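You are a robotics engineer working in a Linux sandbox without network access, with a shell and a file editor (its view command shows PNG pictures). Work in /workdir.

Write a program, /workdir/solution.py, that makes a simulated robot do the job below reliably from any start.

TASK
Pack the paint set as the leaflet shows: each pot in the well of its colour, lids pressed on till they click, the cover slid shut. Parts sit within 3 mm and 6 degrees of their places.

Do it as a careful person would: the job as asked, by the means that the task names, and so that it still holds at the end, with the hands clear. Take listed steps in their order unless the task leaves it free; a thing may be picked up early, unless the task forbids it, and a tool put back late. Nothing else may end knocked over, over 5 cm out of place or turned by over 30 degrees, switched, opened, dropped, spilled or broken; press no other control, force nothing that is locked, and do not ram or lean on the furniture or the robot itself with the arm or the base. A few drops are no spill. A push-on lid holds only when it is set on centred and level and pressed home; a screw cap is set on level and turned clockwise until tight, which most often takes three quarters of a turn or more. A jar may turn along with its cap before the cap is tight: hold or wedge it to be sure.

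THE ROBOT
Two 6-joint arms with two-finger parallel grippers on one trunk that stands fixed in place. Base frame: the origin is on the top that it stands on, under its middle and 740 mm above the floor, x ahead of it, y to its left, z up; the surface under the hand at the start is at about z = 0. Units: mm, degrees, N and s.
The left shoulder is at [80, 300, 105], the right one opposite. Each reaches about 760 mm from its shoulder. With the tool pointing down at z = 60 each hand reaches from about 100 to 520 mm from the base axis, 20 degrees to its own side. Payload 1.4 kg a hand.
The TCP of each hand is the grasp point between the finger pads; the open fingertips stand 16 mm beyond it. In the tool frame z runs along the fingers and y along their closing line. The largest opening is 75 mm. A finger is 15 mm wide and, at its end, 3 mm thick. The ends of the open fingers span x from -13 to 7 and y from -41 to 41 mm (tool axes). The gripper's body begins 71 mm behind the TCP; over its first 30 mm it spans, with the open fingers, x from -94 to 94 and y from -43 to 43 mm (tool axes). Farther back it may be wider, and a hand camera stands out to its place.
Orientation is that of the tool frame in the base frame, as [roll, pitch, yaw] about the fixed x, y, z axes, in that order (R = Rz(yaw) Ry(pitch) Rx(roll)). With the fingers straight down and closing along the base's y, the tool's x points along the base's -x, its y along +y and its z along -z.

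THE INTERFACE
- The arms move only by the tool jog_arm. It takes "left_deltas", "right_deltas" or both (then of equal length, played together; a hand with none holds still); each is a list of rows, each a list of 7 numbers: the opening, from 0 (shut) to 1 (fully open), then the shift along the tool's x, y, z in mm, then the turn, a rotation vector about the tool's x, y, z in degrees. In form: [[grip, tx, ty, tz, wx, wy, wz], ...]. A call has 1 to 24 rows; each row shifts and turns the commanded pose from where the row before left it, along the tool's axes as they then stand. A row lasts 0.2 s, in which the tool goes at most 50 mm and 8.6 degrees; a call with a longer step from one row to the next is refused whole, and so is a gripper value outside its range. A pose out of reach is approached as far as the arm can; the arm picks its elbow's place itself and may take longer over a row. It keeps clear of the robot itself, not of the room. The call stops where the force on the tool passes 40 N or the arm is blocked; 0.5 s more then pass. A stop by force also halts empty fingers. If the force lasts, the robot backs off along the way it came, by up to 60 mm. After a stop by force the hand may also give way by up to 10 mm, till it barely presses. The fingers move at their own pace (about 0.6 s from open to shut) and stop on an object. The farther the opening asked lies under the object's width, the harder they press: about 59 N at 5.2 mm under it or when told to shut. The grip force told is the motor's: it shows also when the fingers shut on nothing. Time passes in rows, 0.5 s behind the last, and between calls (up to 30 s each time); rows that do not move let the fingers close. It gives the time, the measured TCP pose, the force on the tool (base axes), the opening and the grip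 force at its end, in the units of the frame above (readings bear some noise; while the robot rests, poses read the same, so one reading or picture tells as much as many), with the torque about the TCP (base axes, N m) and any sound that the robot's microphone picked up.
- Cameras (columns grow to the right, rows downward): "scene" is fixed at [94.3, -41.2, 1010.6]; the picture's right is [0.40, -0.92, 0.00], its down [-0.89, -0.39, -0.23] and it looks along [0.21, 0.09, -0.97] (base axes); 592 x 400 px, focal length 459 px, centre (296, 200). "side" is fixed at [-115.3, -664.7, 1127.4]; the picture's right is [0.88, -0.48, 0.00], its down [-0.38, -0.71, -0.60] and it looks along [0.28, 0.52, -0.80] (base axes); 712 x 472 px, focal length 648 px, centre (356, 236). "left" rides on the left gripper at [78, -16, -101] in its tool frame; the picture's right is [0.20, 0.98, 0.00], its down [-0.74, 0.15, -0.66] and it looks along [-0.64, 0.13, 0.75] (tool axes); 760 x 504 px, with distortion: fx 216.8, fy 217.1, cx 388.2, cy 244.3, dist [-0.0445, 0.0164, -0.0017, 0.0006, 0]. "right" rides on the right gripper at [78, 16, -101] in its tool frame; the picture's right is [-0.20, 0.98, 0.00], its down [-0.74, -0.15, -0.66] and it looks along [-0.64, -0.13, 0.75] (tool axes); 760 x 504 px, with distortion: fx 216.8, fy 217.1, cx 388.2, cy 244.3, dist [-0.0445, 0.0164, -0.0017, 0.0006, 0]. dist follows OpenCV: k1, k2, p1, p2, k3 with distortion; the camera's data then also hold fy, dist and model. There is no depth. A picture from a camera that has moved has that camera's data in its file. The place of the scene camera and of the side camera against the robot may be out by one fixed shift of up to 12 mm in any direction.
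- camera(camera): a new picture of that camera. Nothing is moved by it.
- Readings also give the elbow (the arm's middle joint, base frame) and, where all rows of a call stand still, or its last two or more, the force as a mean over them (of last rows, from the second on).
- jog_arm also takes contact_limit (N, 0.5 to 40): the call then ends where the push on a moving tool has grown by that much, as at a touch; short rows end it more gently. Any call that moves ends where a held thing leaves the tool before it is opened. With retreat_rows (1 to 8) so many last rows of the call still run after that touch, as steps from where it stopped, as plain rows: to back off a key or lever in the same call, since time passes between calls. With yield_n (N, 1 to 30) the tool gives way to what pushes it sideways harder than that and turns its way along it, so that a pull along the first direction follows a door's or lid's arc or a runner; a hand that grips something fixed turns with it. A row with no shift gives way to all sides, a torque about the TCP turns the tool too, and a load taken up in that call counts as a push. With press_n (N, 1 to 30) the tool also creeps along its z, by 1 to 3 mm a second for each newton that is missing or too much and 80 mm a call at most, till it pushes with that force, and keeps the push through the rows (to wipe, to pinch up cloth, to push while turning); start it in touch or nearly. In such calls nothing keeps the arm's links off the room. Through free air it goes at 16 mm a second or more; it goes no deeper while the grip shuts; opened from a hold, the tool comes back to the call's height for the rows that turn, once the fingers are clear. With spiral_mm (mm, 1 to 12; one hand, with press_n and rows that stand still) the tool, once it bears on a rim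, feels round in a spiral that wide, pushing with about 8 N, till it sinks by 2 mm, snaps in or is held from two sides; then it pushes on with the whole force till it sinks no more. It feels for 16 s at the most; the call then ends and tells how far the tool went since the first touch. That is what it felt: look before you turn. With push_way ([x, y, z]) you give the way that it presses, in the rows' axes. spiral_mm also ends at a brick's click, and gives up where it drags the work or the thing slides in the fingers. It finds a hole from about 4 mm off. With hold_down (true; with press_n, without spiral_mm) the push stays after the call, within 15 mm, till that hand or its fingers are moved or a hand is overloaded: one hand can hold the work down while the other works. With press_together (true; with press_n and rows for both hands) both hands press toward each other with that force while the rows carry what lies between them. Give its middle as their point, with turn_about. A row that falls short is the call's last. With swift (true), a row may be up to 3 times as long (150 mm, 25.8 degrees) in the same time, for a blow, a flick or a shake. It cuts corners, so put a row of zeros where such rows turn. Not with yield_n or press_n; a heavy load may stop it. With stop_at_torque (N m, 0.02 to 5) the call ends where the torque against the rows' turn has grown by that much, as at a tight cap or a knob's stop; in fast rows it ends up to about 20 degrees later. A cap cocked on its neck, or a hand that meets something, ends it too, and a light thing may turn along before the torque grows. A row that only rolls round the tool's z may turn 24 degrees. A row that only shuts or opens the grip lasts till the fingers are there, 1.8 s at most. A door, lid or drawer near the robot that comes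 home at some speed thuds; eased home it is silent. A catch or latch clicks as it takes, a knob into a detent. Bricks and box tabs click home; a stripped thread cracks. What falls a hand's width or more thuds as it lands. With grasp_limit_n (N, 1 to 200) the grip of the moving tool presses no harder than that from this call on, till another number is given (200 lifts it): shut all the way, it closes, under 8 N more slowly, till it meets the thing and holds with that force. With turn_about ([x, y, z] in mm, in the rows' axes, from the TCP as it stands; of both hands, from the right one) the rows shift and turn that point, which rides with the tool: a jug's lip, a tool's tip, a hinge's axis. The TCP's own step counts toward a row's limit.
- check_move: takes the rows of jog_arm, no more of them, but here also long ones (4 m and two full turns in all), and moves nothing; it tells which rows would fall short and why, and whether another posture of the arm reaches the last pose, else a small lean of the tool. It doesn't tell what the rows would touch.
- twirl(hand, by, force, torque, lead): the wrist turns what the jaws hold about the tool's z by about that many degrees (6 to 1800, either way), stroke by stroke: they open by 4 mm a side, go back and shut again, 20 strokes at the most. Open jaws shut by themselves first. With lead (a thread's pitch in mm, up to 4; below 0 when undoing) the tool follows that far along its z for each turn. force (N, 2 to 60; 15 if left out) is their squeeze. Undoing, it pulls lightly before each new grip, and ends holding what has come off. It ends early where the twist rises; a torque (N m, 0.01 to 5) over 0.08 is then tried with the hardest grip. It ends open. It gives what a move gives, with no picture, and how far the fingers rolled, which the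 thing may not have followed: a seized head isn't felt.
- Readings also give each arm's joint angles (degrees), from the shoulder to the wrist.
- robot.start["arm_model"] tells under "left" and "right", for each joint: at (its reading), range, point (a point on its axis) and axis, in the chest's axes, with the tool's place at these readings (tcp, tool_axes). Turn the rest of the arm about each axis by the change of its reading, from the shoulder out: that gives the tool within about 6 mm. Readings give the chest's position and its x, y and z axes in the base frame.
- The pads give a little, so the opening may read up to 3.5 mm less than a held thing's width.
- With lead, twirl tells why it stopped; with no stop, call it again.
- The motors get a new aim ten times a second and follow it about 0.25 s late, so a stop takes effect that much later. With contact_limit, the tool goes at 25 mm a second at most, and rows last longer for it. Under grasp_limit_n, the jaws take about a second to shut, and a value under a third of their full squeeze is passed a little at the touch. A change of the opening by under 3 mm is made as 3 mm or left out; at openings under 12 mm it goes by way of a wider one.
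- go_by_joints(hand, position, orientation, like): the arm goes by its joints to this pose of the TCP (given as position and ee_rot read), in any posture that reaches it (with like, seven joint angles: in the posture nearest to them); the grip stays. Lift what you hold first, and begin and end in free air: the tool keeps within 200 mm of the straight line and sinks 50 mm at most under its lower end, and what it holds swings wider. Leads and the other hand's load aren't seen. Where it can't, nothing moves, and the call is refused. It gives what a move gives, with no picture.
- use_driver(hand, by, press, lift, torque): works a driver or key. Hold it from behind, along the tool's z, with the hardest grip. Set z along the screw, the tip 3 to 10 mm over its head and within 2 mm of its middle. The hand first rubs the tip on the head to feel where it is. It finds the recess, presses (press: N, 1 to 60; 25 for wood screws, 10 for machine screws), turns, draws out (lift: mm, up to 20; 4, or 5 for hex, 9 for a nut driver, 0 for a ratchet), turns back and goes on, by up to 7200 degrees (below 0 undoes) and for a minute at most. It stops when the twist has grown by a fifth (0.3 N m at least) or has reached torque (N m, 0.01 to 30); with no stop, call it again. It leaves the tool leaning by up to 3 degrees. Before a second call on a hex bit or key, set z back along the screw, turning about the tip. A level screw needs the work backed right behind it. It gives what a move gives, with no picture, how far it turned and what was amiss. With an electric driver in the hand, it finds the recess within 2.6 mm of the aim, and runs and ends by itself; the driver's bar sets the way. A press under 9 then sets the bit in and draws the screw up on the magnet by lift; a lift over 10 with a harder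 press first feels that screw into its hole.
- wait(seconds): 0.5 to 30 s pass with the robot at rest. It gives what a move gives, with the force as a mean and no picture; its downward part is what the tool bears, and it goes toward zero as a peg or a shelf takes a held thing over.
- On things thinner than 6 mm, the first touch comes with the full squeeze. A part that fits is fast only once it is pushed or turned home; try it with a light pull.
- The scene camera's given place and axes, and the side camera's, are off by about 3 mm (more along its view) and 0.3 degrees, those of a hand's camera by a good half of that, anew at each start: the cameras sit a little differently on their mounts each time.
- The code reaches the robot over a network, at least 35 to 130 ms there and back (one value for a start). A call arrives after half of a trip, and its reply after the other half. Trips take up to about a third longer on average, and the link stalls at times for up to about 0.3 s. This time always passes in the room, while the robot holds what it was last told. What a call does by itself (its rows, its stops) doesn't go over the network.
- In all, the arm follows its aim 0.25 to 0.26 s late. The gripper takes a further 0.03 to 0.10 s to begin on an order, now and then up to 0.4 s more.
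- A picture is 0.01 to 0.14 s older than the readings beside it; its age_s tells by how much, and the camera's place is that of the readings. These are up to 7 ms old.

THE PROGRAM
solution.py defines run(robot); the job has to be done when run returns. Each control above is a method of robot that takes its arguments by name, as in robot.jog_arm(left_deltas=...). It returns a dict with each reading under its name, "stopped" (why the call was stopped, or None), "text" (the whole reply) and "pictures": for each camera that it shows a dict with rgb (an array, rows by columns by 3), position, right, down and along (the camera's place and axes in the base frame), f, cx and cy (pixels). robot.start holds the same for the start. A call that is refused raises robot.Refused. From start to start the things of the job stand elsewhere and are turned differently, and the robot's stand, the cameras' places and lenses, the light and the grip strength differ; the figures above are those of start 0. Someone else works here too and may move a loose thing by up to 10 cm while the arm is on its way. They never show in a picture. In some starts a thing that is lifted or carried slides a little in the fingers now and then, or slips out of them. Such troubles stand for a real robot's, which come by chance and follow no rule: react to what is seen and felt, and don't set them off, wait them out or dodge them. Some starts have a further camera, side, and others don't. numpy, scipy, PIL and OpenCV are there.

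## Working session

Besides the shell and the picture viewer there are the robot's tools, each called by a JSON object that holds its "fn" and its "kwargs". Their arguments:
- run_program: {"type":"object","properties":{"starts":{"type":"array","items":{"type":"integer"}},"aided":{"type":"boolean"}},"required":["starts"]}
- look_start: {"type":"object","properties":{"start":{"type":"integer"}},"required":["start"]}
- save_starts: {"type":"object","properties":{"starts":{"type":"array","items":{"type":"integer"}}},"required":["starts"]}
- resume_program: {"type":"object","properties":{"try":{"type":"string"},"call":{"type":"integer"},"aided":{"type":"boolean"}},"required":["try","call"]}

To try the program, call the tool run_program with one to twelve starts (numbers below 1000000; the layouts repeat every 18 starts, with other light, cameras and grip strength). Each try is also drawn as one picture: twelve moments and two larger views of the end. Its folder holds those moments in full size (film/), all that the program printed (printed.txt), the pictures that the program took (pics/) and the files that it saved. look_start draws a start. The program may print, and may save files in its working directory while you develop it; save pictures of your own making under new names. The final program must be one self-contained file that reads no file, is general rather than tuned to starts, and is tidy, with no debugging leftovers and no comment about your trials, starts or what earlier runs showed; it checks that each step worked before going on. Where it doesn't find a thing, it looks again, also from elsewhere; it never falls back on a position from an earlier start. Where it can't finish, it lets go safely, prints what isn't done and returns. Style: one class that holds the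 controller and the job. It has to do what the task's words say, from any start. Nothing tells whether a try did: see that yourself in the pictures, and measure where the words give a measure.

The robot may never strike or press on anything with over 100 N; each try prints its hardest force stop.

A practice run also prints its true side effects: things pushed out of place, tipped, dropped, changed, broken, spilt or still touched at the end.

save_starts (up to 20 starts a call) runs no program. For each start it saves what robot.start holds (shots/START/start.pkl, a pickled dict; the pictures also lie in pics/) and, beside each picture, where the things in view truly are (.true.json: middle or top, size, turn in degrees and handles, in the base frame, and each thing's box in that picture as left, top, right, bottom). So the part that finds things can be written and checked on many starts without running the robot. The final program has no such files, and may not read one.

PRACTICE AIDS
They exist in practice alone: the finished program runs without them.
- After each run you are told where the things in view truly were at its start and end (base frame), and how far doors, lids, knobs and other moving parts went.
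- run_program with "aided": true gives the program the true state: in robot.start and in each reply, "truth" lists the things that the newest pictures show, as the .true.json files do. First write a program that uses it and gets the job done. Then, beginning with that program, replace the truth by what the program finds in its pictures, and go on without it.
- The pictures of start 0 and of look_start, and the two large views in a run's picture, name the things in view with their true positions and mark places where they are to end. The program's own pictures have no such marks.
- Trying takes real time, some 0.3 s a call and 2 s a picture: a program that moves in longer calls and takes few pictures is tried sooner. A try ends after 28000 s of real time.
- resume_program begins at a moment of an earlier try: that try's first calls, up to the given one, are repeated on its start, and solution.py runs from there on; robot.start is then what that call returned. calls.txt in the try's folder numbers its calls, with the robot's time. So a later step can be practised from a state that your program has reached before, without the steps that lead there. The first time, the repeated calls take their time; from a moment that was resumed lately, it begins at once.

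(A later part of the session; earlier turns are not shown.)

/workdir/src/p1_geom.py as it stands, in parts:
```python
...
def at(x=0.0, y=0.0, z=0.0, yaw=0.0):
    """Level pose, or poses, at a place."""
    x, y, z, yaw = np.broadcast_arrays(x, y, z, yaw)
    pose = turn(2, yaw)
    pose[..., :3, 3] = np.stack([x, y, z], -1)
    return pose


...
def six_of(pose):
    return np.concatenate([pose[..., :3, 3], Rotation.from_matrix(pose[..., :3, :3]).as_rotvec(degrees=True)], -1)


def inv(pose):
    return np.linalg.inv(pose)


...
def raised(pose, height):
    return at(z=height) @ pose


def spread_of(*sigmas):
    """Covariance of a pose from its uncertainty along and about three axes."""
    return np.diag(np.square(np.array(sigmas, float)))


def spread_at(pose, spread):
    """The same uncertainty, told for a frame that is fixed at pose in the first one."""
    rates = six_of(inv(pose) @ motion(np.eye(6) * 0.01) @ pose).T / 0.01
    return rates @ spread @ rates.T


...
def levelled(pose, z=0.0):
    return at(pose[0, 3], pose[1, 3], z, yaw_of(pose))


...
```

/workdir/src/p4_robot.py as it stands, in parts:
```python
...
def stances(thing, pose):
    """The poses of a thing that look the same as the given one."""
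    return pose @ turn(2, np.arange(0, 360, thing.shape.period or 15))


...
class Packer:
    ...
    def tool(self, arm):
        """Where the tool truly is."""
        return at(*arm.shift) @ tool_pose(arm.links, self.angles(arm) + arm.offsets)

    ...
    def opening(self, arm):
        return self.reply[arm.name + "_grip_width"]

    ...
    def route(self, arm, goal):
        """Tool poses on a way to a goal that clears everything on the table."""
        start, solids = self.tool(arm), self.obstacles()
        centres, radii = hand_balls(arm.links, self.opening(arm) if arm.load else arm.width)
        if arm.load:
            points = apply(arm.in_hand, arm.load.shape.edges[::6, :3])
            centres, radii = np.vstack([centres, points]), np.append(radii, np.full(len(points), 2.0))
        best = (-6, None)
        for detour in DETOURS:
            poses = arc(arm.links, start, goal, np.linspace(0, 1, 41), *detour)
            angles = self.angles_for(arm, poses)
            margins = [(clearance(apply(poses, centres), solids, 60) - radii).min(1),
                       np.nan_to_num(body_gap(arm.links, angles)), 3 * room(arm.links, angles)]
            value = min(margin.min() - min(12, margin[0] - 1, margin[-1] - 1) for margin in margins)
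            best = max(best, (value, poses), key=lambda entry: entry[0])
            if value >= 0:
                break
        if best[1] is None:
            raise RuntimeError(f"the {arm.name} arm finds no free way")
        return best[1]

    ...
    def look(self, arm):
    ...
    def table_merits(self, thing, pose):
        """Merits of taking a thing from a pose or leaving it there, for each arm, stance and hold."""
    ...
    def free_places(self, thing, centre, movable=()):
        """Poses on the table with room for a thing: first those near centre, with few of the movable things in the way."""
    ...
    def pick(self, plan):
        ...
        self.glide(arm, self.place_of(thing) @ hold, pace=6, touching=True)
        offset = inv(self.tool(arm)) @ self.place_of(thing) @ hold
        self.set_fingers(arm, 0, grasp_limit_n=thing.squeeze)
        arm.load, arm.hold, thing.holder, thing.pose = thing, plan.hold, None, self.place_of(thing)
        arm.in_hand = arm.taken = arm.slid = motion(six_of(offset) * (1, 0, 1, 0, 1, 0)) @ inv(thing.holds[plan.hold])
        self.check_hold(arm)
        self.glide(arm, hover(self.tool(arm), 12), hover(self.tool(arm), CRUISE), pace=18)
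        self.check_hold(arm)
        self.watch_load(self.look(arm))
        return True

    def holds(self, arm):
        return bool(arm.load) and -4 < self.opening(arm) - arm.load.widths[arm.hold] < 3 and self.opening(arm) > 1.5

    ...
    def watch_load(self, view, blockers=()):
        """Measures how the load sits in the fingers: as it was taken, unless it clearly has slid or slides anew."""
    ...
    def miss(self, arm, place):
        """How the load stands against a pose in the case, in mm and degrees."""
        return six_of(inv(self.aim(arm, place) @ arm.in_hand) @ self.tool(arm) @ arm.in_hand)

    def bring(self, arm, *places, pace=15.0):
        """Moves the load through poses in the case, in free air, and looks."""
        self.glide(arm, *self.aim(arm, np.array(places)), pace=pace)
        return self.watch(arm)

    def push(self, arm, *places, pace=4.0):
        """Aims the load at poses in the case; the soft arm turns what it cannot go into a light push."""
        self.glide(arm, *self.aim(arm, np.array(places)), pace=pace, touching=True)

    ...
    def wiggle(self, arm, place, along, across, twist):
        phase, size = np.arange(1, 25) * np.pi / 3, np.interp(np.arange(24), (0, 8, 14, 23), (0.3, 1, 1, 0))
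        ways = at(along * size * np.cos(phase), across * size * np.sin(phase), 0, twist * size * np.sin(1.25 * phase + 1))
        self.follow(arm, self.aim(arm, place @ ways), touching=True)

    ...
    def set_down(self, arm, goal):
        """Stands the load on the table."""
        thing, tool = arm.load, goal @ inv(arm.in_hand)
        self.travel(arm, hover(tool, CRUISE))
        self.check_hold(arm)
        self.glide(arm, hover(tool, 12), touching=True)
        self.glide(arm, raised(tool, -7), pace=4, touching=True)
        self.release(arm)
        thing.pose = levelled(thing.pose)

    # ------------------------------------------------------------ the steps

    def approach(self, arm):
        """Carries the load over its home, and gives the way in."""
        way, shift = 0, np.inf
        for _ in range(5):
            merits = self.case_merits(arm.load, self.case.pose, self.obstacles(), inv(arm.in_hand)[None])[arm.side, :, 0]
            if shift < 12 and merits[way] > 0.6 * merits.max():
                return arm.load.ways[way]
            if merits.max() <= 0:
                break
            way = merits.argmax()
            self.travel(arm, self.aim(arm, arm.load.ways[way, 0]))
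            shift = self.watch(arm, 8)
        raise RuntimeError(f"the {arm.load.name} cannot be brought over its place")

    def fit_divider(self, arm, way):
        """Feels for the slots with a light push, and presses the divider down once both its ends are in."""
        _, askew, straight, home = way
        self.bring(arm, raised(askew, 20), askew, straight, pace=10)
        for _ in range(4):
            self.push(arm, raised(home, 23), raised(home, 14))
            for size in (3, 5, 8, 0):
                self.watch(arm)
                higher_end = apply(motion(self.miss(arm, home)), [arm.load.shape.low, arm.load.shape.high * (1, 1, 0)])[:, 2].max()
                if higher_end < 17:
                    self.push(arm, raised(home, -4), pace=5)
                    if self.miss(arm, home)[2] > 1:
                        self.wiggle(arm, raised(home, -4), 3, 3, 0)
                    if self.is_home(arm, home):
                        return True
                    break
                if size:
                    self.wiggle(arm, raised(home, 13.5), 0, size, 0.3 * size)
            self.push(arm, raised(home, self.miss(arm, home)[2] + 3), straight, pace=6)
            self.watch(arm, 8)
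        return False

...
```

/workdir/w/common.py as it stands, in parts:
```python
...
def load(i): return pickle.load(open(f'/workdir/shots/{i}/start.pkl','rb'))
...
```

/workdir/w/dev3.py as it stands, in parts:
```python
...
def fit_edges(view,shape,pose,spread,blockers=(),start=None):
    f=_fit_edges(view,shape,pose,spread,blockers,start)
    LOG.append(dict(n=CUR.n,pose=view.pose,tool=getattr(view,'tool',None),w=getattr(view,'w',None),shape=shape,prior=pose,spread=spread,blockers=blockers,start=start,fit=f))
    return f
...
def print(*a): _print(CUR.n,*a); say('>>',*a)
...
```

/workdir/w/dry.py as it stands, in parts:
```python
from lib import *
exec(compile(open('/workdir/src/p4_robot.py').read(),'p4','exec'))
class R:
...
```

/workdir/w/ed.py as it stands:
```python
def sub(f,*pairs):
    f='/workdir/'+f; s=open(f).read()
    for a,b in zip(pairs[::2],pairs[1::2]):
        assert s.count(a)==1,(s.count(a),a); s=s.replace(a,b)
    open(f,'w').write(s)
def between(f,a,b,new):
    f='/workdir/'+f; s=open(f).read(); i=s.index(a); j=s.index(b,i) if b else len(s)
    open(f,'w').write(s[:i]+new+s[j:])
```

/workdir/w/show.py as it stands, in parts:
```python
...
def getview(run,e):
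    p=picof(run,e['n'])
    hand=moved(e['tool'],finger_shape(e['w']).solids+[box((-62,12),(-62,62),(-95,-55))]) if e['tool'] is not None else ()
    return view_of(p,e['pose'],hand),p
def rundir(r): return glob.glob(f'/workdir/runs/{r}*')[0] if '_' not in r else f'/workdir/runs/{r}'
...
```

```bash
cd /workdir && cat w/show.py; cat src/p3_vision.py
```

```text
from lib import *
# usage: show.py run n1,n2,.. [scale] [box]
def picof(run,n):
    ns=[int(l.split()[0]) for l in open(run+'/calls.txt') if l.strip().endswith('camera')]
    fs=sorted([f for f in glob.glob(run+'/pics/*.png') if '/000_' not in f],key=lambda f:int(f.split('/')[-1].split('_')[0]))
    return pic(fs[ns.index(n)-len(ns)][:-4])
def getview(run,e):
    p=picof(run,e['n'])
    hand=moved(e['tool'],finger_shape(e['w']).solids+[box((-62,12),(-62,62),(-95,-55))]) if e['tool'] is not None else ()
    return view_of(p,e['pose'],hand),p
def rundir(r): return glob.glob(f'/workdir/runs/{r}*')[0] if '_' not in r else f'/workdir/runs/{r}'
if __name__=='__main__':
    run=rundir(sys.argv[1]); L=pickle.load(open(run+'/log.pkl','rb'))['log']; ims=[]
    s=float(sys.argv[3]) if len(sys.argv)>3 else 1.5; box_=eval(sys.argv[4]) if len(sys.argv)>4 else (170,0,590,340)
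    for n in map(int,sys.argv[2].split(',')):
        es=[e for e in L if e['n']==n]
        if not es:
            p=picof(run,n); im=overlay(view_of(p,camera_pose(p)),[],s,box_,rgb=p['rgb'],gamma=.8)
        else:
            v,p=getview(run,es[0]); im=overlay(v,[(e['shape'],e['fit'].pose,e['blockers']) for e in es],s,box_,rgb=p['rgb'],gamma=.8)
        cv2.putText(im,str(n),(4,16),0,.6,(0,255,0),2); ims.append(im)
    montage(ims,'m.png',max(1,min(len(ims),int(1900/ims[0].shape[1]))),1,False)


# ---------------------------------------------------------------- pictures

def camera_pose(picture):
    pose = at(*picture["position"])
    pose[:3, :3] = Rotation.from_matrix(np.column_stack([picture[k] for k in ("right", "down", "along")])).as_matrix()
    return pose


def view_of(picture, pose, hand=()):
    """A picture with its camera's pose and a colour label for each pixel; the solids in hand are masked out."""
    rgb = np.asarray(picture["rgb"], np.float32)
    shift = 0.0 if "dist" in picture else -0.5
    view = Record(pose=pose, eye=pose[:3, 3], rgb=cv2.GaussianBlur(rgb, (0, 0), 0.7), size=np.array(rgb.shape[1::-1]),
                  focal=np.array([picture["f"], picture.get("fy", picture["f"])]),
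                  centre=np.array([picture["cx"], picture["cy"]]) + shift,
                  dist=np.array(picture.get("dist", np.zeros(5)), float))
    mask = np.zeros(rgb.shape[:2], np.uint8)
    for body in hand:
        cv2.fillConvexPoly(mask, cv2.convexHull(project(view, body.corners)[0].round().astype(np.int32)), 1)
    labels, view.light = colour_labels(view)
    view.labels = np.where(cv2.dilate(mask, np.ones((5, 5))), UNSEEN, labels).astype(np.uint8)
    return view


def project(view, points):
    """Pixels of points in the base frame, and whether they lie in the picture."""
    local = (points - view.eye) @ view.pose[:3, :3]
    depth = np.maximum(local[..., 2], 1.0)
    x, y = np.clip(local[..., 0] / depth, -3, 3), np.clip(local[..., 1] / depth, -3, 3)
    k1, k2, p1, p2, k3 = view.dist
    r2 = x * x + y * y
    gain = 1 + r2 * (k1 + r2 * (k2 + r2 * k3))
    bent = x * gain + 2 * p1 * x * y + p2 * (r2 + 2 * x * x), y * gain + 2 * p2 * x * y + p1 * (r2 + 2 * y * y)
    pixels = np.stack(bent, -1) * view.focal + view.centre
    return pixels, (local[..., 2] > 10) & (r2 < 4.5) & ((pixels > 2) & (pixels < view.size - 3)).all(-1)


def colours_at(view, points):
    """Colour labels and brightness at points in the base frame."""
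    pixels, inside = project(view, points)
    columns, rows = np.moveaxis(np.where(inside[..., None], pixels + 0.5, 0).astype(int), -1, 0)
    return np.where(inside, view.labels[rows, columns], UNSEEN), view.light[rows, columns]


def colour_labels(view):
    """Colour classes and brightness after a white balance on the grey table; white counts as table here."""
    pixels, inside = project(view, grid(range(0, 480, 6), range(-600, 500, 6), [0]))
    samples = view.rgb[pixels[inside, 1].astype(int), pixels[inside, 0].astype(int)]
    samples = samples[(np.ptp(samples, axis=1) < 0.2 * samples.max(1)) & (samples.max(1) > 70)]
    grey = np.median(samples, 0) if len(samples) > 30 else np.full(3, 135.0)
    hue, sat, value = cv2.split(cv2.cvtColor(view.rgb / grey.astype(np.float32), cv2.COLOR_RGB2HSV))
    neutral = (sat < 0.2) | (sat * value < 0.07)
    rules = [(neutral & (value > 0.42), TABLE), (neutral, DARK),
             ((hue < 11) | (hue > 335), RED), ((hue < 26.5) & (sat > 0.52), ORANGE),
             ((hue < 26.5) & (value < 0.75), BROWN), ((hue < 39) | ((hue < 65) & (sat < 0.4)), WOOD),
             (hue < 65, YELLOW), (hue < 150, GREEN), (hue < 195, OTHER), (hue < 245, BLUE), (hue < 310, PURPLE)]
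    return np.select(*zip(*rules), OTHER), value


def swatches(shape, eye):
    """What colours a shape shows to an eye in its own frame: points, labels, and a table that scores what is seen."""
    random = np.random.default_rng(0)
    aims = [random.uniform(shape.low - (7, 7, 0), shape.high + (7, 7, 0), (260, 3))]
    aims += [random.dirichlet(np.full(len(s.corners), 0.3), 14) @ s.corners
             for s in shape.solids if s.colour != shape.colour]
    aims += [random.uniform(shape.low, shape.high, (40, 3)) * keep + bound * (1 - keep) + out * (1 - keep)
             for keep in 1 - np.eye(3)[:2] for bound, out in ((shape.low, -4), (shape.high, 4))]
    rays = np.vstack(aims) - eye
    depths = entry_depths(eye, rays, shape.solids)
    hit = np.isfinite(depths.min(0))
    colours = np.array([s.colour for s in shape.solids] + [AROUND])
    labels = np.where(hit, colours[depths.argmin(0)], AROUND)
    points = eye + rays * np.where(hit, depths.min(0), 1.0)[:, None]
    scores = np.eye(AROUND + 1)
    scores[AROUND] = 0.6
    scores[AROUND, [TABLE, shape.colour]] = 1.0, 0.0
    scores[:, [DARK, UNSEEN]] = 0.45
    return points[labels != OTHER], labels[labels != OTHER], scores


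def colour_match(view, poses, points, labels, scores):
    """How well poses agree with the picture's colours, from 0 to 1; white is what outshines the table around."""
    seen, light = colours_at(view, apply(poses, points))
    ground = (seen == TABLE) & (labels == AROUND)
    level = ((light * ground).sum(-1, keepdims=True) + 1) / (ground.sum(-1, keepdims=True) + 1)
    seen = np.where((seen == TABLE) & (light > 1.17 * level), WHITE, seen)
    weights = np.bincount(labels)[labels] ** -0.6
    return scores[labels, seen] @ weights / weights.sum()


def best_offset(score, spread, rounds, count):
    """Cross-entropy search for the offset with the highest score, starting from a normal spread about zero."""
    random, mean, cov = np.random.default_rng(0), np.zeros(len(spread)), spread
    for _ in range(rounds):
        trials = random.multivariate_normal(mean, cov, count, method="eigh")
        elite = trials[np.argsort(score(trials))[-count // 10:]]
        mean, cov = elite.mean(0), 0.8 * np.cov(elite.T) + 0.2 * cov
    return mean


def fit_colours(view, shape, pose, spread, blockers=()):
    """The pose near a given one that best matches the picture's colours, and its score."""
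    for scale in (1.0, 0.15):
        points, labels, scores = swatches(shape, apply(inv(pose), [view.eye])[0])
        free = ~hidden(view.eye, apply(pose, points), blockers)
        if free.sum() < 20:
            return pose, 0.0
        match = lambda poses: colour_match(view, poses, points[free], labels[free], scores)
        pose = pose @ motion(best_offset(lambda six: match(pose @ motion(six)), spread * scale, 6, 160))
    return pose, np.interp(free[labels != AROUND].mean(), (0, 0.95), (0.45, match(pose)))


def find(view, shape, blockers, allowed):
    """The best few upright places on the table for a shape, as (score, pose); allowed filters points in the base frame."""
    size = shape.high - shape.low
    cell = np.clip(size[:2].mean() / 8, 5, 18)
    xs, ys = np.arange(-60, 640, cell), np.arange(-900, 620, cell)
    seeds = grid(xs, ys, [size[2] * 0.8])
    seen, light = colours_at(view, seeds)
    if shape.colour == WHITE:
        level = median_filter(light.reshape(len(xs), len(ys)), 11).ravel()
        seen = np.where((seen == TABLE) & (light > 1.15 * level), WHITE, seen)
    free = lambda points: allowed(points) & (clearance(points, blockers) > 1) & ~hidden(view.eye, points, blockers)
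    seeds = seeds[seen == shape.colour]
    seeds = seeds[free(seeds)]
    if not len(seeds):
        return []
    seeds = seeds[::len(seeds) // 1200 + 1]
    poses = at(seeds[:, :1], seeds[:, 1:2], 0, np.arange(0, shape.period or 1, 12)).reshape(-1, 4, 4)
    points, labels, scores = swatches(shape, np.array([0, 0, 3000.0]))
    score = np.concatenate([colour_match(view, part, points[::2], labels[::2], scores)
                            for part in np.array_split(poses, len(poses) // 1500 + 1)])
    found = []
    while len(found) < 4 and score.max() > 0.4:
        best = poses[score.argmax()]
        pose, value = fit_colours(view, shape, best, spread_of(cell, cell, 0, 0, 0, 7 * bool(shape.period)), blockers)
        found += [(value, pose)] * bool(free(raised(pose, size[2] * 0.8)[None, :3, 3])[0])
        score[(gap(poses, best) < 0.7 * size[:2].max()) & (np.abs(wrap(yaw_of(poses) - yaw_of(best))) < 40)] = 0
    return sorted(found, key=lambda entry: -entry[0])


def visible_edges(view, shape, pose, blockers):
    """Edge samples that the camera can see: points and stretches in the shape's frame."""
    eye = apply(inv(pose), [view.eye])[0]
    points, stretch, radius = shape.edges[:, :3], shape.edges[:, 3:6], shape.edges[:, 6:]
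    along = stretch / np.linalg.norm(stretch, axis=1, keepdims=True)
    across = np.cross(along, eye - points)
    distance = np.linalg.norm(across, axis=1, keepdims=True) + 1e-9
    across, share = across / distance, np.clip(radius / distance, -1, 1)
    points = points + radius * (across * np.sqrt(1 - share ** 2) + np.cross(across, along) * share)
    placed = apply(pose, points)
    seen = ~hidden(eye, points, shape.solids) & ~hidden(view.eye, placed, blockers) & (colours_at(view, placed)[0] != UNSEEN)
    seen &= distance[:, 0] > 0.25 * np.linalg.norm(eye - points, axis=1)
    return points[seen], stretch[seen]


def edge_profiles(view, pose, points, stretch, offsets):
    """For each edge sample: the colour contrast across it at pixel offsets, its rate with the pose, and its weight."""
    pixels = project(view, apply(pose, points))[0]
    tangent = (project(view, apply(pose, points + 0.1 * stretch))[0] - pixels) * 10
    length = np.linalg.norm(tangent, axis=1) + 1e-9
    tangent /= length[:, None]
    normal = tangent[:, ::-1] * (-1, 1)
    rates = ((project(view, apply(pose @ motion(np.eye(6) * 0.01), points))[0] - pixels) * normal).sum(-1).T / 0.01
    steps = np.concatenate([[offsets[0] - 0.5], offsets, [offsets[-1] + 0.5]])
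    maps = [(pixels[:, None] + steps[:, None] * normal[:, None] + side * tangent[:, None]).astype(np.float32)
            for side in (-1.2, 0, 1.2)]
    colour = np.mean([cv2.remap(view.rgb, m, None, cv2.INTER_CUBIC, borderMode=cv2.BORDER_REPLICATE) for m in maps], 0)
    weights = np.minimum(length / 2.5, 1)
    return np.linalg.norm(colour[:, 2:] - colour[:, :-2], axis=2), rates, weights * min(1, 80 / weights.sum())


def snap_to_edges(view, shape, pose, prior, trust, blockers):
    """Draws a pose onto the nearest edges in the picture, held back by the prior pose."""
    offsets = np.arange(-6, 7) / 2
    fit = Record(pose=prior, spread=inv(trust), count=0, share=0.0, score=-np.inf)
    for _ in range(3):
        points, stretch = visible_edges(view, shape, pose, blockers)
        if len(points) < 12:
            return fit
        contrast, rates, worth = edge_profiles(view, pose, points, stretch, offsets)
        left, middle, right = contrast[:, :-2], contrast[:, 1:-1], contrast[:, 2:]
        peaks = (middle >= left) & (middle > right) & (middle > 4)
        index = np.arange(len(points)), (peaks * np.minimum(middle, 25) * np.exp(-offsets[1:-1] ** 2 / 4)).argmax(1)
        a, b, c = left[index], middle[index], right[index]
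        miss = offsets[1:-1][index[1]] + np.clip(0.25 * (a - c) / np.minimum(a - 2 * b + c, -1e-6), -0.5, 0.5)
        six, away = np.zeros(6), six_of(inv(prior) @ pose)
        for _ in range(5):
            weights = worth * peaks[index] * b / (b + 6) / (0.3 ** 2 + 0.5 * (miss - rates @ six) ** 2)
            normal = trust + rates.T @ (weights[:, None] * rates)
            six = np.linalg.solve(normal, rates.T @ (weights * miss) - trust @ away)
        pose, miss = pose @ motion(six), miss - rates @ six
    score = 3 * worth @ (peaks[index] * b / (b + 12) * np.exp(-miss ** 2)) - 0.5 * (six + away) @ trust @ (six + away)
    share = np.average(peaks[index] & (np.abs(miss) < 0.8), weights=worth)
    return Record(pose=pose, spread=inv(normal), count=len(points), share=share, score=score)


def fit_edges(view, shape, prior, spread, blockers=(), start=None):
    """Pose of a shape from its edges, given a prior pose and its covariance in mm and degrees along the shape's axes.

    The result holds the pose, its covariance, the number of edge samples in sight and the share of them found.
    """
    trust = inv(spread + 1e-6 * np.eye(6))
    pose, roam = (prior, spread) if start is None else (start, inv(trust + np.diag([0.1, 0.1, 0.1, 0.3, 0.3, 0.3])))
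    starts = [pose]
    points, stretch = visible_edges(view, shape, pose, blockers)
    if len(points) >= 12:
        contrast, rates, worth = edge_profiles(view, pose, points, stretch, np.arange(-32, 33) / 2)
        strength = cv2.GaussianBlur(contrast / (contrast + 12), (0, 0), 1.0, sigmaY=0.01)
        rows, away = np.arange(len(points)), six_of(inv(prior) @ pose)

        def score(six):
            columns = np.clip(six @ rates.T * 2 + 32.5, 0, 64).astype(int)
            return 3 * strength[rows, columns] @ worth - 0.5 * ((six + away) @ trust * (six + away)).sum(1)

        starts += [pose @ motion(best_offset(score, roam * scale, 10, 600)) for scale in (1.0, 0.3)]
    return max((snap_to_edges(view, shape, pose, prior, trust, blockers) for pose in starts), key=lambda fit: fit.score)
```

```bash
cd /workdir/w && cat lib.py | head -30; cat > t1.py <<'E'
from show import *
run=rundir('037_start106'); L=pickle.load(open(run+'/log.pkl','rb'))['log']
first=[e for e in L if e['n']==174][-4]; h0=inv(first['tool'])@first['prior']; h1=inv(first['tool'])@first['fit'].pose
for n in (176,178,180,188,192):
    es=[e for e in L if e['n']==n][-4:]; v,p=getview(run,es[0]); tool=es[0]['tool']
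    for seat,nm in ((h0,'old'),(h1,'new')):
        out=[]
        for shift,swing in ((0.6,0.25),(3,4),(6,12)):
            f=fit_edges(v,es[0]['shape'],tool@seat,spread_at(seat,spread_of(shift,0.4,shift,0.3,swing,0.25)),es[0]['blockers'])
            out.append((round(f.score),f.count,six_of(inv(h0)@inv(tool)@f.pose).round(1)))
        print(n,nm,*out)
E
python t1.py; python show.py 037_start106 178,180 3 '(280,100,520,330)'
```

```text
import glob
for _f in sorted(glob.glob('/workdir/src/p[0-3]*.py')): exec(compile(open(_f).read(),_f,'exec'))
from common import load,truth,save,pic,montage,crop,scatter,pickle
import time,sys
np.set_printoptions(suppress=True,linewidth=200,precision=2)
PAL=np.array([(128,128,128),(255,255,255),(0,0,0),(220,180,130),(90,55,30),(255,120,0),(230,0,0),(255,240,0),(0,200,0),(0,60,255),(170,0,220),(0,220,220),(60,0,60)],np.uint8)
def overlay(view,items,s=2,box=None,flip=True,rgb=None,gamma=1):
    im=np.clip(view.rgb if rgb is None else rgb,0,255); im=(255*(im/255.)**gamma).astype(np.uint8); P=[]
    for it in items:
        pts,_=visible_edges(view,it[0],it[1],it[2] if len(it)>2 else ()); P.append(project(view,apply(it[1],pts))[0])
    if box is None: box=(0,0,*view.size)
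    elif np.isscalar(box):
        c=np.clip((np.vstack(P).min(0)+np.vstack(P).max(0))/2 if len(np.vstack(P)) else view.size/2,box/2,view.size-box/2).astype(int); box=(c[0]-box//2,c[1]-box//2,c[0]+box//2,c[1]+box//2)
    im=cv2.resize(im[box[1]:box[3],box[0]:box[2]],None,fx=s,fy=s,interpolation=cv2.INTER_CUBIC)
    for u,col in zip(P,[(255,0,255),(0,255,255),(0,255,0),(255,0,0)]*9):
        for a in u-box[:2]: cv2.circle(im,tuple((((a+.5)*s-.5)*16).round().astype(int)),14,col,-1,cv2.LINE_AA,4)
    return np.ascontiguousarray(im[::-1,::-1]) if flip else im
def tpose(t): return at(t['centre'][0],t['centre'][1],t['foot_top_z'][0],t['yaw'])
import os
if os.path.exists('/workdir/w/m.png'): os.remove('/workdir/w/m.png')
def labels_at(v,p): return colours_at(v,p)[0]
176 old (95, 57, array([ 1. , -0.4,  2.3, -0.4,  0.3, -0. ])) (105, 58, array([ 0.8, -0.4,  2.4, -0.4,  0.8, -0. ])) (105, 58, array([ 0.7, -0.4,  2.5, -0.4,  0.8, -0. ]))
176 new (106, 58, array([ 0.8, -0.5,  2.4, -0.4,  0.5, -0. ])) (106, 58, array([ 0.8, -0.5,  2.4, -0.5,  0.8, -0. ])) (106, 58, array([ 0.8, -0.5,  2.4, -0.5,  0.8, -0. ]))
178 old (61, 49, array([ 2.2,  0.1,  1.4,  0.4, -0. ,  0. ])) (69, 48, array([ 1.2, -0.1,  2. , -0. ,  0.6, -0. ])) (71, 48, array([ 1.4, -0.1,  1.9,  0.1,  0.4, -0. ]))
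178 new (70, 47, array([ 1.1, -0.2,  2.2, -0.2,  0.4, -0. ])) (71, 48, array([ 0.6, -0.3,  2.5, -0.2,  0.7, -0. ])) (71, 48, array([ 0.7, -0.3,  2.4, -0.2,  0.7, -0. ]))
180 old (23, 37, array([ 0.2,  0.3,  0.7,  0.1, -0. ,  0. ])) (55, 39, array([-3. ,  0.4,  5.1,  0. ,  1.8,  0. ])) (55, 38, array([-4.2,  0.5,  5.8,  0. ,  2.3,  0. ]))
180 new (54, 39, array([ 0.7, -0. ,  2.6, -0.2,  0.3, -0. ])) (55, 39, array([-2.6,  0.3,  4.8, -0.2,  1.6,  0. ])) (55, 38, array([-3.8,  0.4,  5.6, -0.1,  2.1,  0. ]))
188 old (32, 40, array([0.1, 0. , 0.6, 0.1, 0. , 0. ])) (56, 39, array([-0.6,  0.2,  3.7,  0. ,  0.2,  0. ])) (56, 39, array([-3.6,  0.5,  5.7,  0.1,  1.5,  0. ]))
188 new (54, 39, array([ 0.7, -0.1,  2.6, -0.2,  0.1, -0. ])) (56, 39, array([ 0. , -0. ,  3.4, -0.1, -0.1, -0. ])) (56, 39, array([-1.8,  0.1,  4.5, -0.1,  0.7,  0. ]))
192 old (33, 38, array([ 0.3,  0.2,  0.5,  0. , -0. ,  0. ])) (58, 39, array([ 1.2,  0.1,  2.7, -0. , -0.6,  0. ])) (58, 39, array([-3.9,  0.6,  5.8, -0. ,  1.6,  0. ]))
192 new (56, 39, array([ 0.8, -0. ,  2.6, -0.2,  0.1, -0. ])) (58, 39, array([ 1.3, -0.1,  2.6, -0.2, -0.7, -0. ])) (58, 39, array([-2.6,  0.3,  5. , -0.2,  1. ,  0. ]))
```

View /workdir/w/m.png

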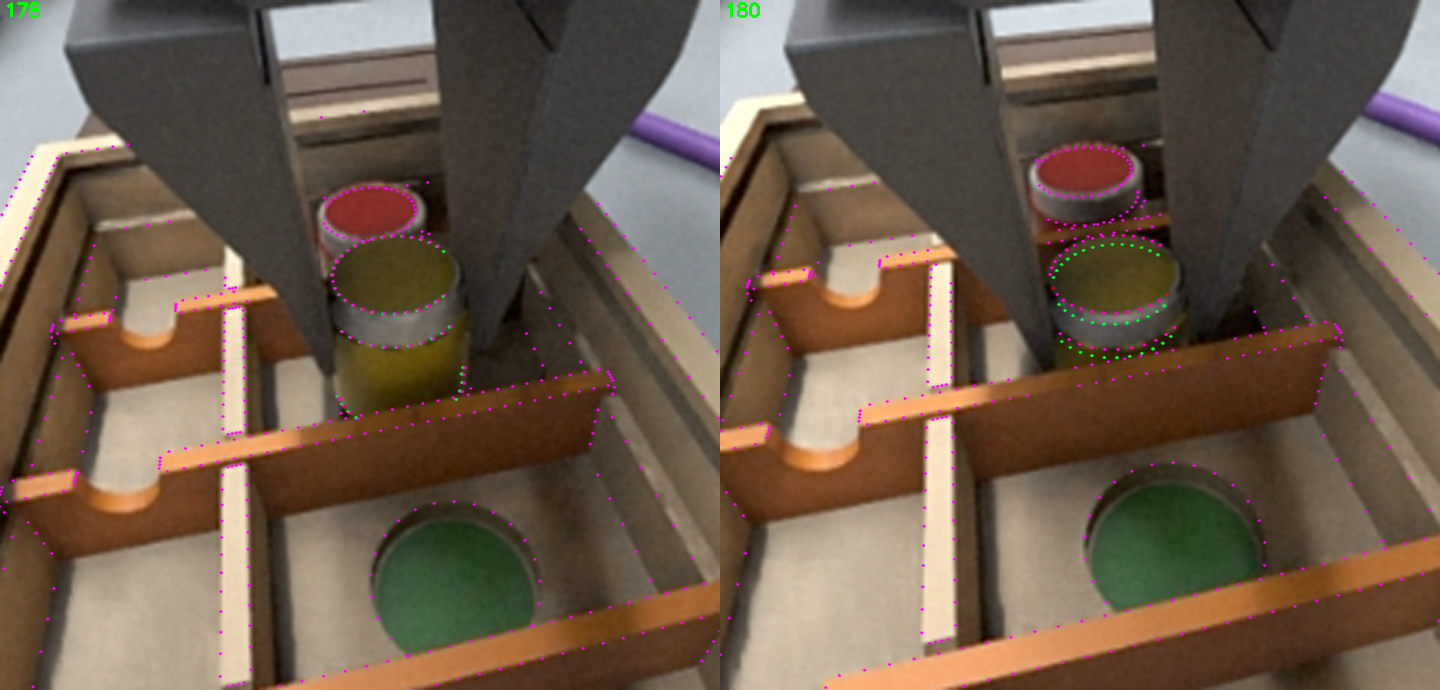

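```bash
cd /workdir/w && cat > e1.py <<'E'
from ed import *
f='src/p4_robot.py'
sub(f,'''        self.watch_load(self.look(arm))
        return True
''','''        self.watch_load(self.look(arm))
        if arm.slid is arm.taken:
            arm.taken = arm.slid = arm.in_hand
        return True
''','''        _, askew, straight, home = way
        self.bring(arm, raised(askew, 20), askew, straight, pace=10)
        for _ in range(4):
            self.push(arm, raised(home, 23), raised(home, 14))
''','''        _, askew, straight, home = way
        self.bring(arm, raised(askew, 20), askew, straight, pace=10)
        aim = home
        for _ in range(4):
            self.push(arm, raised(aim, 23), raised(aim, 14))
            aim = aim @ at(0, -np.clip(self.miss(arm, home)[1], -1.5, 1.5))
''','self.wiggle(arm, raised(home, 13.5), 0, size','self.wiggle(arm, raised(aim, 13.5), 0, size',
'''        if arm.load:
            thing = arm.load
            for pose in self.free_places(thing, self.tool(arm)):
                merits = self.table_merits(thing, pose)[arm.side, :, arm.hold]
                if merits.max() > 0.5:
                    return self.set_down(arm, stances(thing, pose)[merits.argmax()])
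''','''        if arm.load:
            self.put_aside(arm)
''','''        thing.pose = levelled(thing.pose)

    # ------------------------------------------------------------ the steps
''','''        thing.pose = levelled(thing.pose)

    def put_aside(self, arm):
        """Stands the load on a free spot nearby: as it sits in the fingers, or failing that as it was taken."""
        for arm.in_hand in (arm.in_hand, arm.taken):
            held, best = Record(**vars(arm.load)), (0.0, None)
            held.holds, held.asides, held.openings = inv(arm.in_hand)[None], np.eye(4), self.opening(arm) + 8
            for pose in self.free_places(arm.load, self.tool(arm))[:500]:
                merits = self.table_merits(held, pose)[arm.side, :, 0]
                best = max(best, (merits.max(), stances(held, pose)[merits.argmax()]), key=lambda entry: entry[0])
                if best[0] > 0.5:
                    break
            if best[0] > 0:
                return self.set_down(arm, best[1])
        raise RuntimeError(f"there is no free spot for the {arm.load.name}")

    # ------------------------------------------------------------ the steps
''')
E
python e1.py; cat dry2.py; cat dry.py; grep -v "ok  $" bg/d3.txt | tail -20; cat ../src/p0_head.py; cat ../src/p1_geom.py
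```

```text
# noisy + perturbed layouts: dry2.py seed0 seed1 move layouts..
import re
src=open('dry1.py').read().split("for seed in range")[0]; exec(src)
_s=Dry.survey
def survey(s):
    first=s.rack.pose is None; _s(s)
    if first and s.move:
        L=[s.case]+s.parts[4:8]+s.parts[9:13]
        for k in s.rng.choice(len(L),s.move,replace=False,p=np.array([4]+[1]*8)/12):
            t=L[k]
            for _ in range(200):
                a=s.rng.uniform(0,6.28); d=s.rng.uniform(30,100); p=at(d*np.cos(a),d*np.sin(a))@t.pose@at(yaw=s.rng.uniform(-15,15))
                if clearance(apply(p,footprint(t.shape)),s.taken_room(t),25).min()>10 and min(np.linalg.norm(p[:2,3]-a.links.base) for a in s.arms)<520 and p[0,3]>60: t.pose=p; s.out.append('MOVED %s %s'%(t.name,np.array([*p[:2,3],yaw_of(p)]).round())); break
Dry.survey=survey
import io,contextlib
for seed in range(int(sys.argv[1]),int(sys.argv[2])):
  for i in (map(int,sys.argv[4:]) if sys.argv[4:] else range(18)):
    t0=time.time(); r=R(); r.start=load(i); s=Dry(r); s.i=i; s.out=[]; s.noise=3; s.move=int(sys.argv[3]); s.rng=np.random.default_rng(1000*i+seed); f=io.StringIO()
    with contextlib.redirect_stdout(f): s.work()
    low=min(float(x) for x in re.findall(r'/(\d\.\d\d)',' '.join(s.out))+['1'])
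    txt=f.getvalue().replace('The paint set is packed.\n','')
    print(i,seed,'low %.2f'%low,'calls',s.calls,'%.0fs'%(time.time()-t0),'BAD' if 'Not done' in txt else 'ok',' '.join(s.out) if txt else ' '.join(o for o in s.out if re.search(r'/0.0|MOVED|->',o)) if low<.1 else '','\n'+txt if txt else '',flush=True)
from lib import *
exec(compile(open('/workdir/src/p4_robot.py').read(),'p4','exec'))
class R:
    Refused=KeyError
class Dry(Packer):
    calls=0
    def jog(s,arm,steps,**o):
        s.calls+=1; s.reply=dict(s.reply); c=arm.command
        s.reply[arm.name+'_position']=c[:3,3]; s.reply[arm.name+'_ee_rot']=Rotation.from_matrix(c[:3,:3]).as_euler('xyz',degrees=True); s.reply[arm.name+'_grip_width']=arm.width or s.w; s.clicked=s.clicked or c[2,3]<32
    def settle(s,arm): pass
    def look(s,arm): s.calls+=1
    def seek(s,*a): return True
    def watch_load(s,*a): pass
    def calibrate_camera(s,arm): pass
    def calibrate(s,arm):
        n=s.calls; s.sightings+=[Record(arm=arm)]*3; Packer.calibrate(s,arm); s.out.append('CAL%s%d'%(arm.name[0],s.calls-n))
    def calibrate_joints(s,arm): pass
    def align_overview(s): s.park(s.working)
    def in_grooves(s,*a): return True
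    def watch_cover(s,*a): s.calls+=1; return True
    def shape(s,t): return t.shape
    def is_home(s,*a): s.calls+=1; return True
    def miss(s,*a): return np.zeros(6)
    def follow(s,arm,poses,touching=False):
        Packer.follow(s,arm,poses,True); a=s.angles_for(arm,np.asarray(poses))
        if body_gap(arm.links,a).min()<5 or room(arm.links,a).min()<2: s.out.append('[gap %d room %d]'%(body_gap(arm.links,a).min(),room(arm.links,a).min()))
    def survey(s):
        for arm in s.arms: s.park(arm)
        s.working=None
        if s.rack.pose is not None: return
        T={}
        for t in truth(s.i): T.setdefault(t['name'],[]).append(levelled(tpose(t)))
        s.case.pose=T['paint case'][0]; P=s.parts; s.rack.pose=T['long divider'][0]
        V=[view_of(p,camera_pose(p)) for k,p in sorted(s.robot.start['pictures'].items()) if k in('scene','side')]
        from scipy.optimize import linear_sum_assignment
        g=grid(np.arange(-18,19,3),np.arange(-18,19,3),[25])
        M=np.array([[sum((colours_at(w,apply(q,g))[0]==p.shape.colour).sum() for w in V) for q in T['paint pot']] for p in P[4:8]])
        for i,j in zip(*linear_sum_assignment(-M)): P[4+i].pose=T['paint pot'][j]
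        P[8].pose=T['chunky brush'][0]; P[13].pose=T['sliding cover'][0]
        for p,q in zip(P[9:13],T['pot lid']): p.pose=q
        for t in s.standing():
            if not t.holder and t is not s.rack: t.pose=at(*s.rng.normal(0,s.noise,2))@t.pose
        for v in V: v.hiding=[]
        V[0].hiding=[x for a in s.arms for x in arm_solids(joint_frames(a.links,joint_angles(a.links,read_pose(s.robot.start,a.name))))]; s.furnish(V[0])
    def carry_out(s,plan):
        thing=plan.thing
        if plan.value>0 and plan.arm.calibrated:
            s.w=thing.widths[plan.hold]
            s.out.append('%s:%s%d%s/%.2f'%(thing.kind[:3],plan.arm.name[0].upper(),LEANS[plan.hold%len(LEANS)],'abcdef'[plan.hold//len(LEANS)].strip('a'),plan.value)+('' if plan.goal is None else '->(%d,%d,%d)'%(*plan.goal[:2,3],yaw_of(plan.goal))))
        Packer.carry_out(s,plan)
if __name__=='__main__':
  for i in (map(int,sys.argv[2:]) if sys.argv[2:] else range(18)):
    r=R(); r.start=load(i); s=Dry(r); s.i=i; s.out=[]; s.noise=float(sys.argv[1]); s.rng=np.random.default_rng(i+int(time.time())); t0=time.time(); s.work(); print(i,' '.join(s.out),'| calls',s.calls,'%.0fs'%(time.time()-t0),flush=True)

6 13 low 0.02 calls 288 6s ok MOVED case [ 298. -344. -100.] MOVED lid of the blue pot [ 370. -564.   87.] lid:R38/0.02 
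3 14 low 0.45 calls 332 10s ok MOVED lid of the green pot [ 364. -173. -143.] MOVED case [380.  46.  -2.] CALl15 cas:L18c/0.78->(385,50,-59) div:L12/0.96 div:L12/0.96 div:L12/0.91 div:L24/0.85 pot:L18/0.91 CALr15 pot:R30/0.45 pot:L18/0.82 pot:L24/0.80 bru:L6c/0.64 lid:L24/0.86 lid:L30/0.82 lid:L30/0.80 lid:R30/0.57 cov:R18/0.67 
lid of the blue pot: a place is out of the right arm's reach

14 14 low 0.07 calls 289 9s ok MOVED lid of the green pot [ 371. -486.  -46.] MOVED lid of the yellow pot [ 158. -151.  -57.] lid:R-16/0.07 
3 15 low 0.40 calls 356 9s ok MOVED case [401.  76.  -5.] MOVED red pot [ 154. -199.  -27.] CALl15 cas:L18/0.78->(385,50,-59) div:L12/0.96 div:L12/0.96 div:L12/0.93 div:L18/0.85 CALr15 pot:R12/0.76->(270,-85,45) pot:L12/0.85 pot:R30/0.40 pot:L18/0.82 pot:L24/0.80 bru:L6c/0.52 lid:L30/0.81 lid:L30/0.82 lid:L24/0.86 lid:R30/0.57 cov:R18/0.67 
lid of the blue pot: a place is out of the right arm's reach

6 15 low 0.06 calls 288 7s ok MOVED red pot [ 464. -174. -100.] MOVED case [ 293. -340.  -98.] lid:R38c/0.06 
14 15 low 0.06 calls 300 9s ok MOVED lid of the yellow pot [ 131. -228.  -49.] pot:R-8/0.34->(165,-365,-59) lid:R-16/0.06 
8 16 low 0.09 calls 309 9s ok MOVED case [ 289.  -83. -110.] MOVED blue pot [ 176. -189.   90.] lid:R-8b/0.09 
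14 16 low 0.07 calls 287 8s ok MOVED yellow pot [ 414. -143. -167.] lid:R-16/0.07 
6 17 low 0.02 calls 288 6s ok MOVED case [ 303. -340.  -94.] MOVED lid of the yellow pot [ 332. -199.  118.] lid:R-32c/0.02 
14 17 low 0.07 calls 287 10s ok MOVED red pot [ 139. -492.   80.] lid:R-16/0.07 
4 18 low 0.04 calls 331 8s ok MOVED case [ 348.  -32. -159.] MOVED lid of the red pot [ 75.  86. -10.] bru:L-24b/0.04->(270,90,-120) 
6 18 low 0.06 calls 288 6s ok MOVED yellow pot [  70. -132. -103.] MOVED case [ 283. -334.  -91.] lid:R38c/0.06 
11 18 low 0.05 calls 306 9s ok MOVED lid of the blue pot [ 442. -501.   34.] MOVED red pot [ 140. -359. -160.] pot:R-8/0.05 bru:R6c/0.78->(410,-260,-90) 
12 18 low 0.04 calls 330 8s ok MOVED lid of the blue pot [407.  24.  55.] MOVED yellow pot [130. 273. 161.] pot:L-24/0.04->(165,160,59) 
4 19 low 0.04 calls 330 6s ok MOVED case [ 354.   85. -168.] MOVED green pot [123. -28.  38.] bru:L-24b/0.04->(130,125,-120) 
"""Packs the paint set: dividers, pots, brush, lids and cover, in the leaflet's order."""
from types import SimpleNamespace as Record

import cv2
import numpy as np
from scipy.ndimage import median_filter
from scipy.optimize import least_squares
from scipy.spatial import ConvexHull
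from scipy.spatial.transform import Rotation


# ---------------------------------------------------------------- rigid motions

def turn(axis, degrees):
    """Rotation about axis 0, 1 or 2 as a 4 x 4 pose; an array of angles gives an array of poses."""
    angle = np.radians(degrees)
    i, j = (axis + 1) % 3, (axis + 2) % 3
    pose = np.tile(np.eye(4), np.shape(angle) + (1, 1))
    pose[..., i, i] = pose[..., j, j] = np.cos(angle)
    pose[..., j, i] = np.sin(angle)
    pose[..., i, j] = -np.sin(angle)
    return pose


def at(x=0.0, y=0.0, z=0.0, yaw=0.0):
    """Level pose, or poses, at a place."""
    x, y, z, yaw = np.broadcast_arrays(x, y, z, yaw)
    pose = turn(2, yaw)
    pose[..., :3, 3] = np.stack([x, y, z], -1)
    return pose


def motion(six):
    """Pose, or poses, from a shift in mm and a rotation vector in degrees."""
    six = np.asarray(six, float)
    pose = at(six[..., 0], six[..., 1], six[..., 2])
    pose[..., :3, :3] = Rotation.from_rotvec(six[..., 3:], degrees=True).as_matrix()
    return pose


def six_of(pose):
    return np.concatenate([pose[..., :3, 3], Rotation.from_matrix(pose[..., :3, :3]).as_rotvec(degrees=True)], -1)


def inv(pose):
    return np.linalg.inv(pose)


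def apply(pose, points):
    return np.asarray(points, float) @ np.swapaxes(pose[..., :3, :3], -1, -2) + pose[..., None, :3, 3]


def raised(pose, height):
    return at(z=height) @ pose


def spread_of(*sigmas):
    """Covariance of a pose from its uncertainty along and about three axes."""
    return np.diag(np.square(np.array(sigmas, float)))


def spread_at(pose, spread):
    """The same uncertainty, told for a frame that is fixed at pose in the first one."""
    rates = six_of(inv(pose) @ motion(np.eye(6) * 0.01) @ pose).T / 0.01
    return rates @ spread @ rates.T


def yaw_of(pose):
    return np.degrees(np.arctan2(pose[..., 1, 0], pose[..., 0, 0]))


def tilt_of(pose):
    return np.degrees(np.arccos(np.clip(pose[..., 2, 2], -1, 1)))


def levelled(pose, z=0.0):
    return at(pose[0, 3], pose[1, 3], z, yaw_of(pose))


def gap(a, b):
    """Horizontal distance between poses."""
    return np.linalg.norm(a[..., :2, 3] - b[..., :2, 3], axis=-1)


def wrap(degrees):
    return (degrees + 180) % 360 - 180


def grid(*axes):
    return np.stack([g.ravel() for g in np.meshgrid(*axes, indexing="ij")], -1).astype(float)


# ---------------------------------------------------------------- arm kinematics

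DOWN = np.diag([-1.0, 1.0, -1.0, 1.0])


def hold_at(x, y, z, heading, lean):
    """Tool pose that has its pads on a point; the camera looks along heading and the fingers lean that way."""
    return at(x, y, z, heading) @ DOWN @ turn(1, -np.asarray(lean, float)) @ at(z=-10)


def read_pose(reply, name):
    pose = at(*reply[name + "_position"])
    pose[:3, :3] = Rotation.from_euler("xyz", reply[name + "_ee_rot"], degrees=True).as_matrix()
    return pose


def arm_links(start, name):
    """Link lengths and joint ranges of an arm: a swivel, three hinges, a wrist swing and a roll."""
    model, chest, used = start["arm_model"][name], np.array(start["chest position"]), [0, 1, 3, 4, 5, 6]
    points, axes = np.array(model["point"])[used] + chest, np.array(model["axis"])[used]
    tool = at(*(model["tcp"] + chest))
    tool[:3, :3] = Rotation.from_matrix(np.transpose(model["tool_axes"])).as_matrix()
    wrist = points[5] + axes[5] * ((points[4] - points[5]) @ axes[5])
    links = Record(base=points[0, :2], shoulder=(np.linalg.norm(points[1, :2] - points[0, :2]), points[1, 2]),
                   upper=np.linalg.norm(points[2] - points[1]), fore=np.linalg.norm(points[3] - points[2]),
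                   drop=np.linalg.norm(wrist - points[3]), crank=apply(inv(tool), [wrist])[0])
    angles = joint_angles(links, tool)
    sense = np.sign([axes[0, 2], *axes[1:4, 1], axes[4, 0], axes[5, 2]])
    travel = np.array(model["range"])[used] - np.array(model["at"])[used, None]
    links.limits = np.sort(angles[:, None] + sense[:, None] * travel, axis=1)
    return links


def joint_frames(links, angles):
    """Poses of the shoulder, elbow, forearm's end, wrist and tool."""
    a = np.moveaxis(np.asarray(angles, float), -1, 0)
    shoulder = at(*links.base, 0, a[0]) @ at(links.shoulder[0], 0, links.shoulder[1]) @ turn(1, a[1])
    elbow = shoulder @ at(links.upper) @ turn(1, a[2])
    end = elbow @ at(links.fore) @ turn(1, a[3])
    wrist = end @ at(z=-links.drop) @ turn(0, a[4])
    return shoulder, elbow, end, wrist, wrist @ turn(2, a[5]) @ DOWN @ at(*-links.crank)


def tool_pose(links, angles):
    return joint_frames(links, angles)[-1]


def joint_angles(links, pose):
    """Elbow-up joint angles in degrees for tool poses; NaN beyond the arm's length."""
    wrist = pose[..., :3, :3] @ links.crank + pose[..., :3, 3]
    dx, dy = wrist[..., 0] - links.base[0], wrist[..., 1] - links.base[1]
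    swivel = np.arctan2(dy, dx)
    m = turn(2, -np.degrees(swivel)) @ pose @ DOWN
    pitch = np.arctan2(m[..., 0, 2], m[..., 2, 2])
    swing = np.arcsin(np.clip(-m[..., 1, 2], -1, 1))
    roll = np.arctan2(m[..., 1, 0], m[..., 1, 1])
    out = np.hypot(dx, dy) + links.drop * np.sin(pitch) - links.shoulder[0]
    up = wrist[..., 2] + links.drop * np.cos(pitch) - links.shoulder[1]
    cosine = (out ** 2 + up ** 2 - links.upper ** 2 - links.fore ** 2) / (2 * links.upper * links.fore)
    elbow = np.where(np.abs(cosine) < 1, np.arccos(np.clip(cosine, -1, 1)), np.nan)
    lift = -np.arctan2(up, out) - np.arctan2(links.fore * np.sin(elbow), links.upper + links.fore * np.cos(elbow))
    return np.degrees(np.stack([swivel, lift, elbow, pitch - lift - elbow, swing, roll], -1))


def room(links, angles):
    """Degrees left to the nearest joint limit, with a stretched elbow counted as one; negative when out of reach."""
    left = np.minimum(angles - links.limits[:, 0], links.limits[:, 1] - angles).min(-1)
    return np.nan_to_num(np.minimum(left, 0.6 * (angles[..., 2] - 12)), nan=-99)


def body_gap(links, angles):
    """Roughly how far the hand stays from where the robot stops short of its own upper arm, base plate, pole and other arm."""
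    shoulder, _, end, _, tool = joint_frames(links, angles)
    balls = np.array([(80, 20, -139, 20), (46, 13, -94, 17), (-9, 28, -13, 16), (-9, -28, -13, 16),
                      (-22, 43, -80, 28), (-22, -43, -80, 28), (-75, 0, -127, 62), (-46, 0, -247, 46)])
    centres = apply(tool, balls[:, :3] * (1, -np.sign(links.base[1]), 1))
    beside = apply(inv(shoulder), centres)
    x, y, z = np.moveaxis(centres, -1, 0)
    gaps = [np.linalg.norm(beside - np.clip(beside, 0, (links.upper, 0, 0)), axis=-1) - 50,
            np.max([np.abs(x - links.base[0]) - 40, np.abs(y - links.base[1]) - 100, z - 38], 0),
            np.hypot(x - 37 + 0.35 * z, y) - 29, np.maximum(np.hypot(x, y) - 51, z - 31),
            np.hypot(x - links.base[0], y + links.base[1]) - 75]
    return np.minimum((np.min(gaps, 0) - balls[:, 3]).min(-1), gap(end, at(*links.base * (1, -1))) - 140)


def bearing(links, pose):
    """Direction in degrees from an arm's base to a pose."""
    return np.degrees(np.arctan2(pose[..., 1, 3] - links.base[1], pose[..., 0, 3] - links.base[0]))


def arc(links, start, goal, share, height, dip, swing):
    """Tool poses on a way round the arm's base that rises, draws in and swings forward; a level load stays level."""
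    ends = np.array([start, goal])
    swivel = bearing(links, ends)
    heading = np.degrees(np.arctan2(-ends[:, 0, 1], ends[:, 1, 1]))
    rest = inv(at(*ends[:, :3, 3].T, heading)) @ ends
    values = np.column_stack([swivel, np.linalg.norm(ends[:, :2, 3] - links.base, axis=1), ends[:, 2, 3],
                              wrap(heading - swivel)])
    swivel, radius, z, heading = (values[0] + np.outer(share, values[1] - values[0])).T
    bulge = np.minimum(1, 1.6 * np.sin(np.pi * share))
    radius = radius - bulge * np.clip(radius - 190, 0, dip)
    swivel = swivel - bulge * np.clip(swivel, -swing, swing)
    poses = at(*links.base, 0, swivel) @ at(radius, 0, z + bulge * height, heading)
    return poses @ rest[0] @ motion(np.outer(share, six_of(inv(rest[0]) @ rest[1])))


def sag(angles):
    """Degrees by which the links bend under their weight, unseen by the motors."""
    lift, fore, pitch = np.moveaxis(np.radians(np.cumsum(angles[..., 1:4], -1)), -1, 0)
    zero = np.zeros_like(lift)
    return np.stack([zero, np.cos(lift) + 0.25 * np.cos(fore) - 0.3 * np.sin(pitch),
                     0.25 * np.cos(fore) - 0.3 * np.sin(pitch), -0.7 * np.sin(pitch), zero, zero], -1)
```

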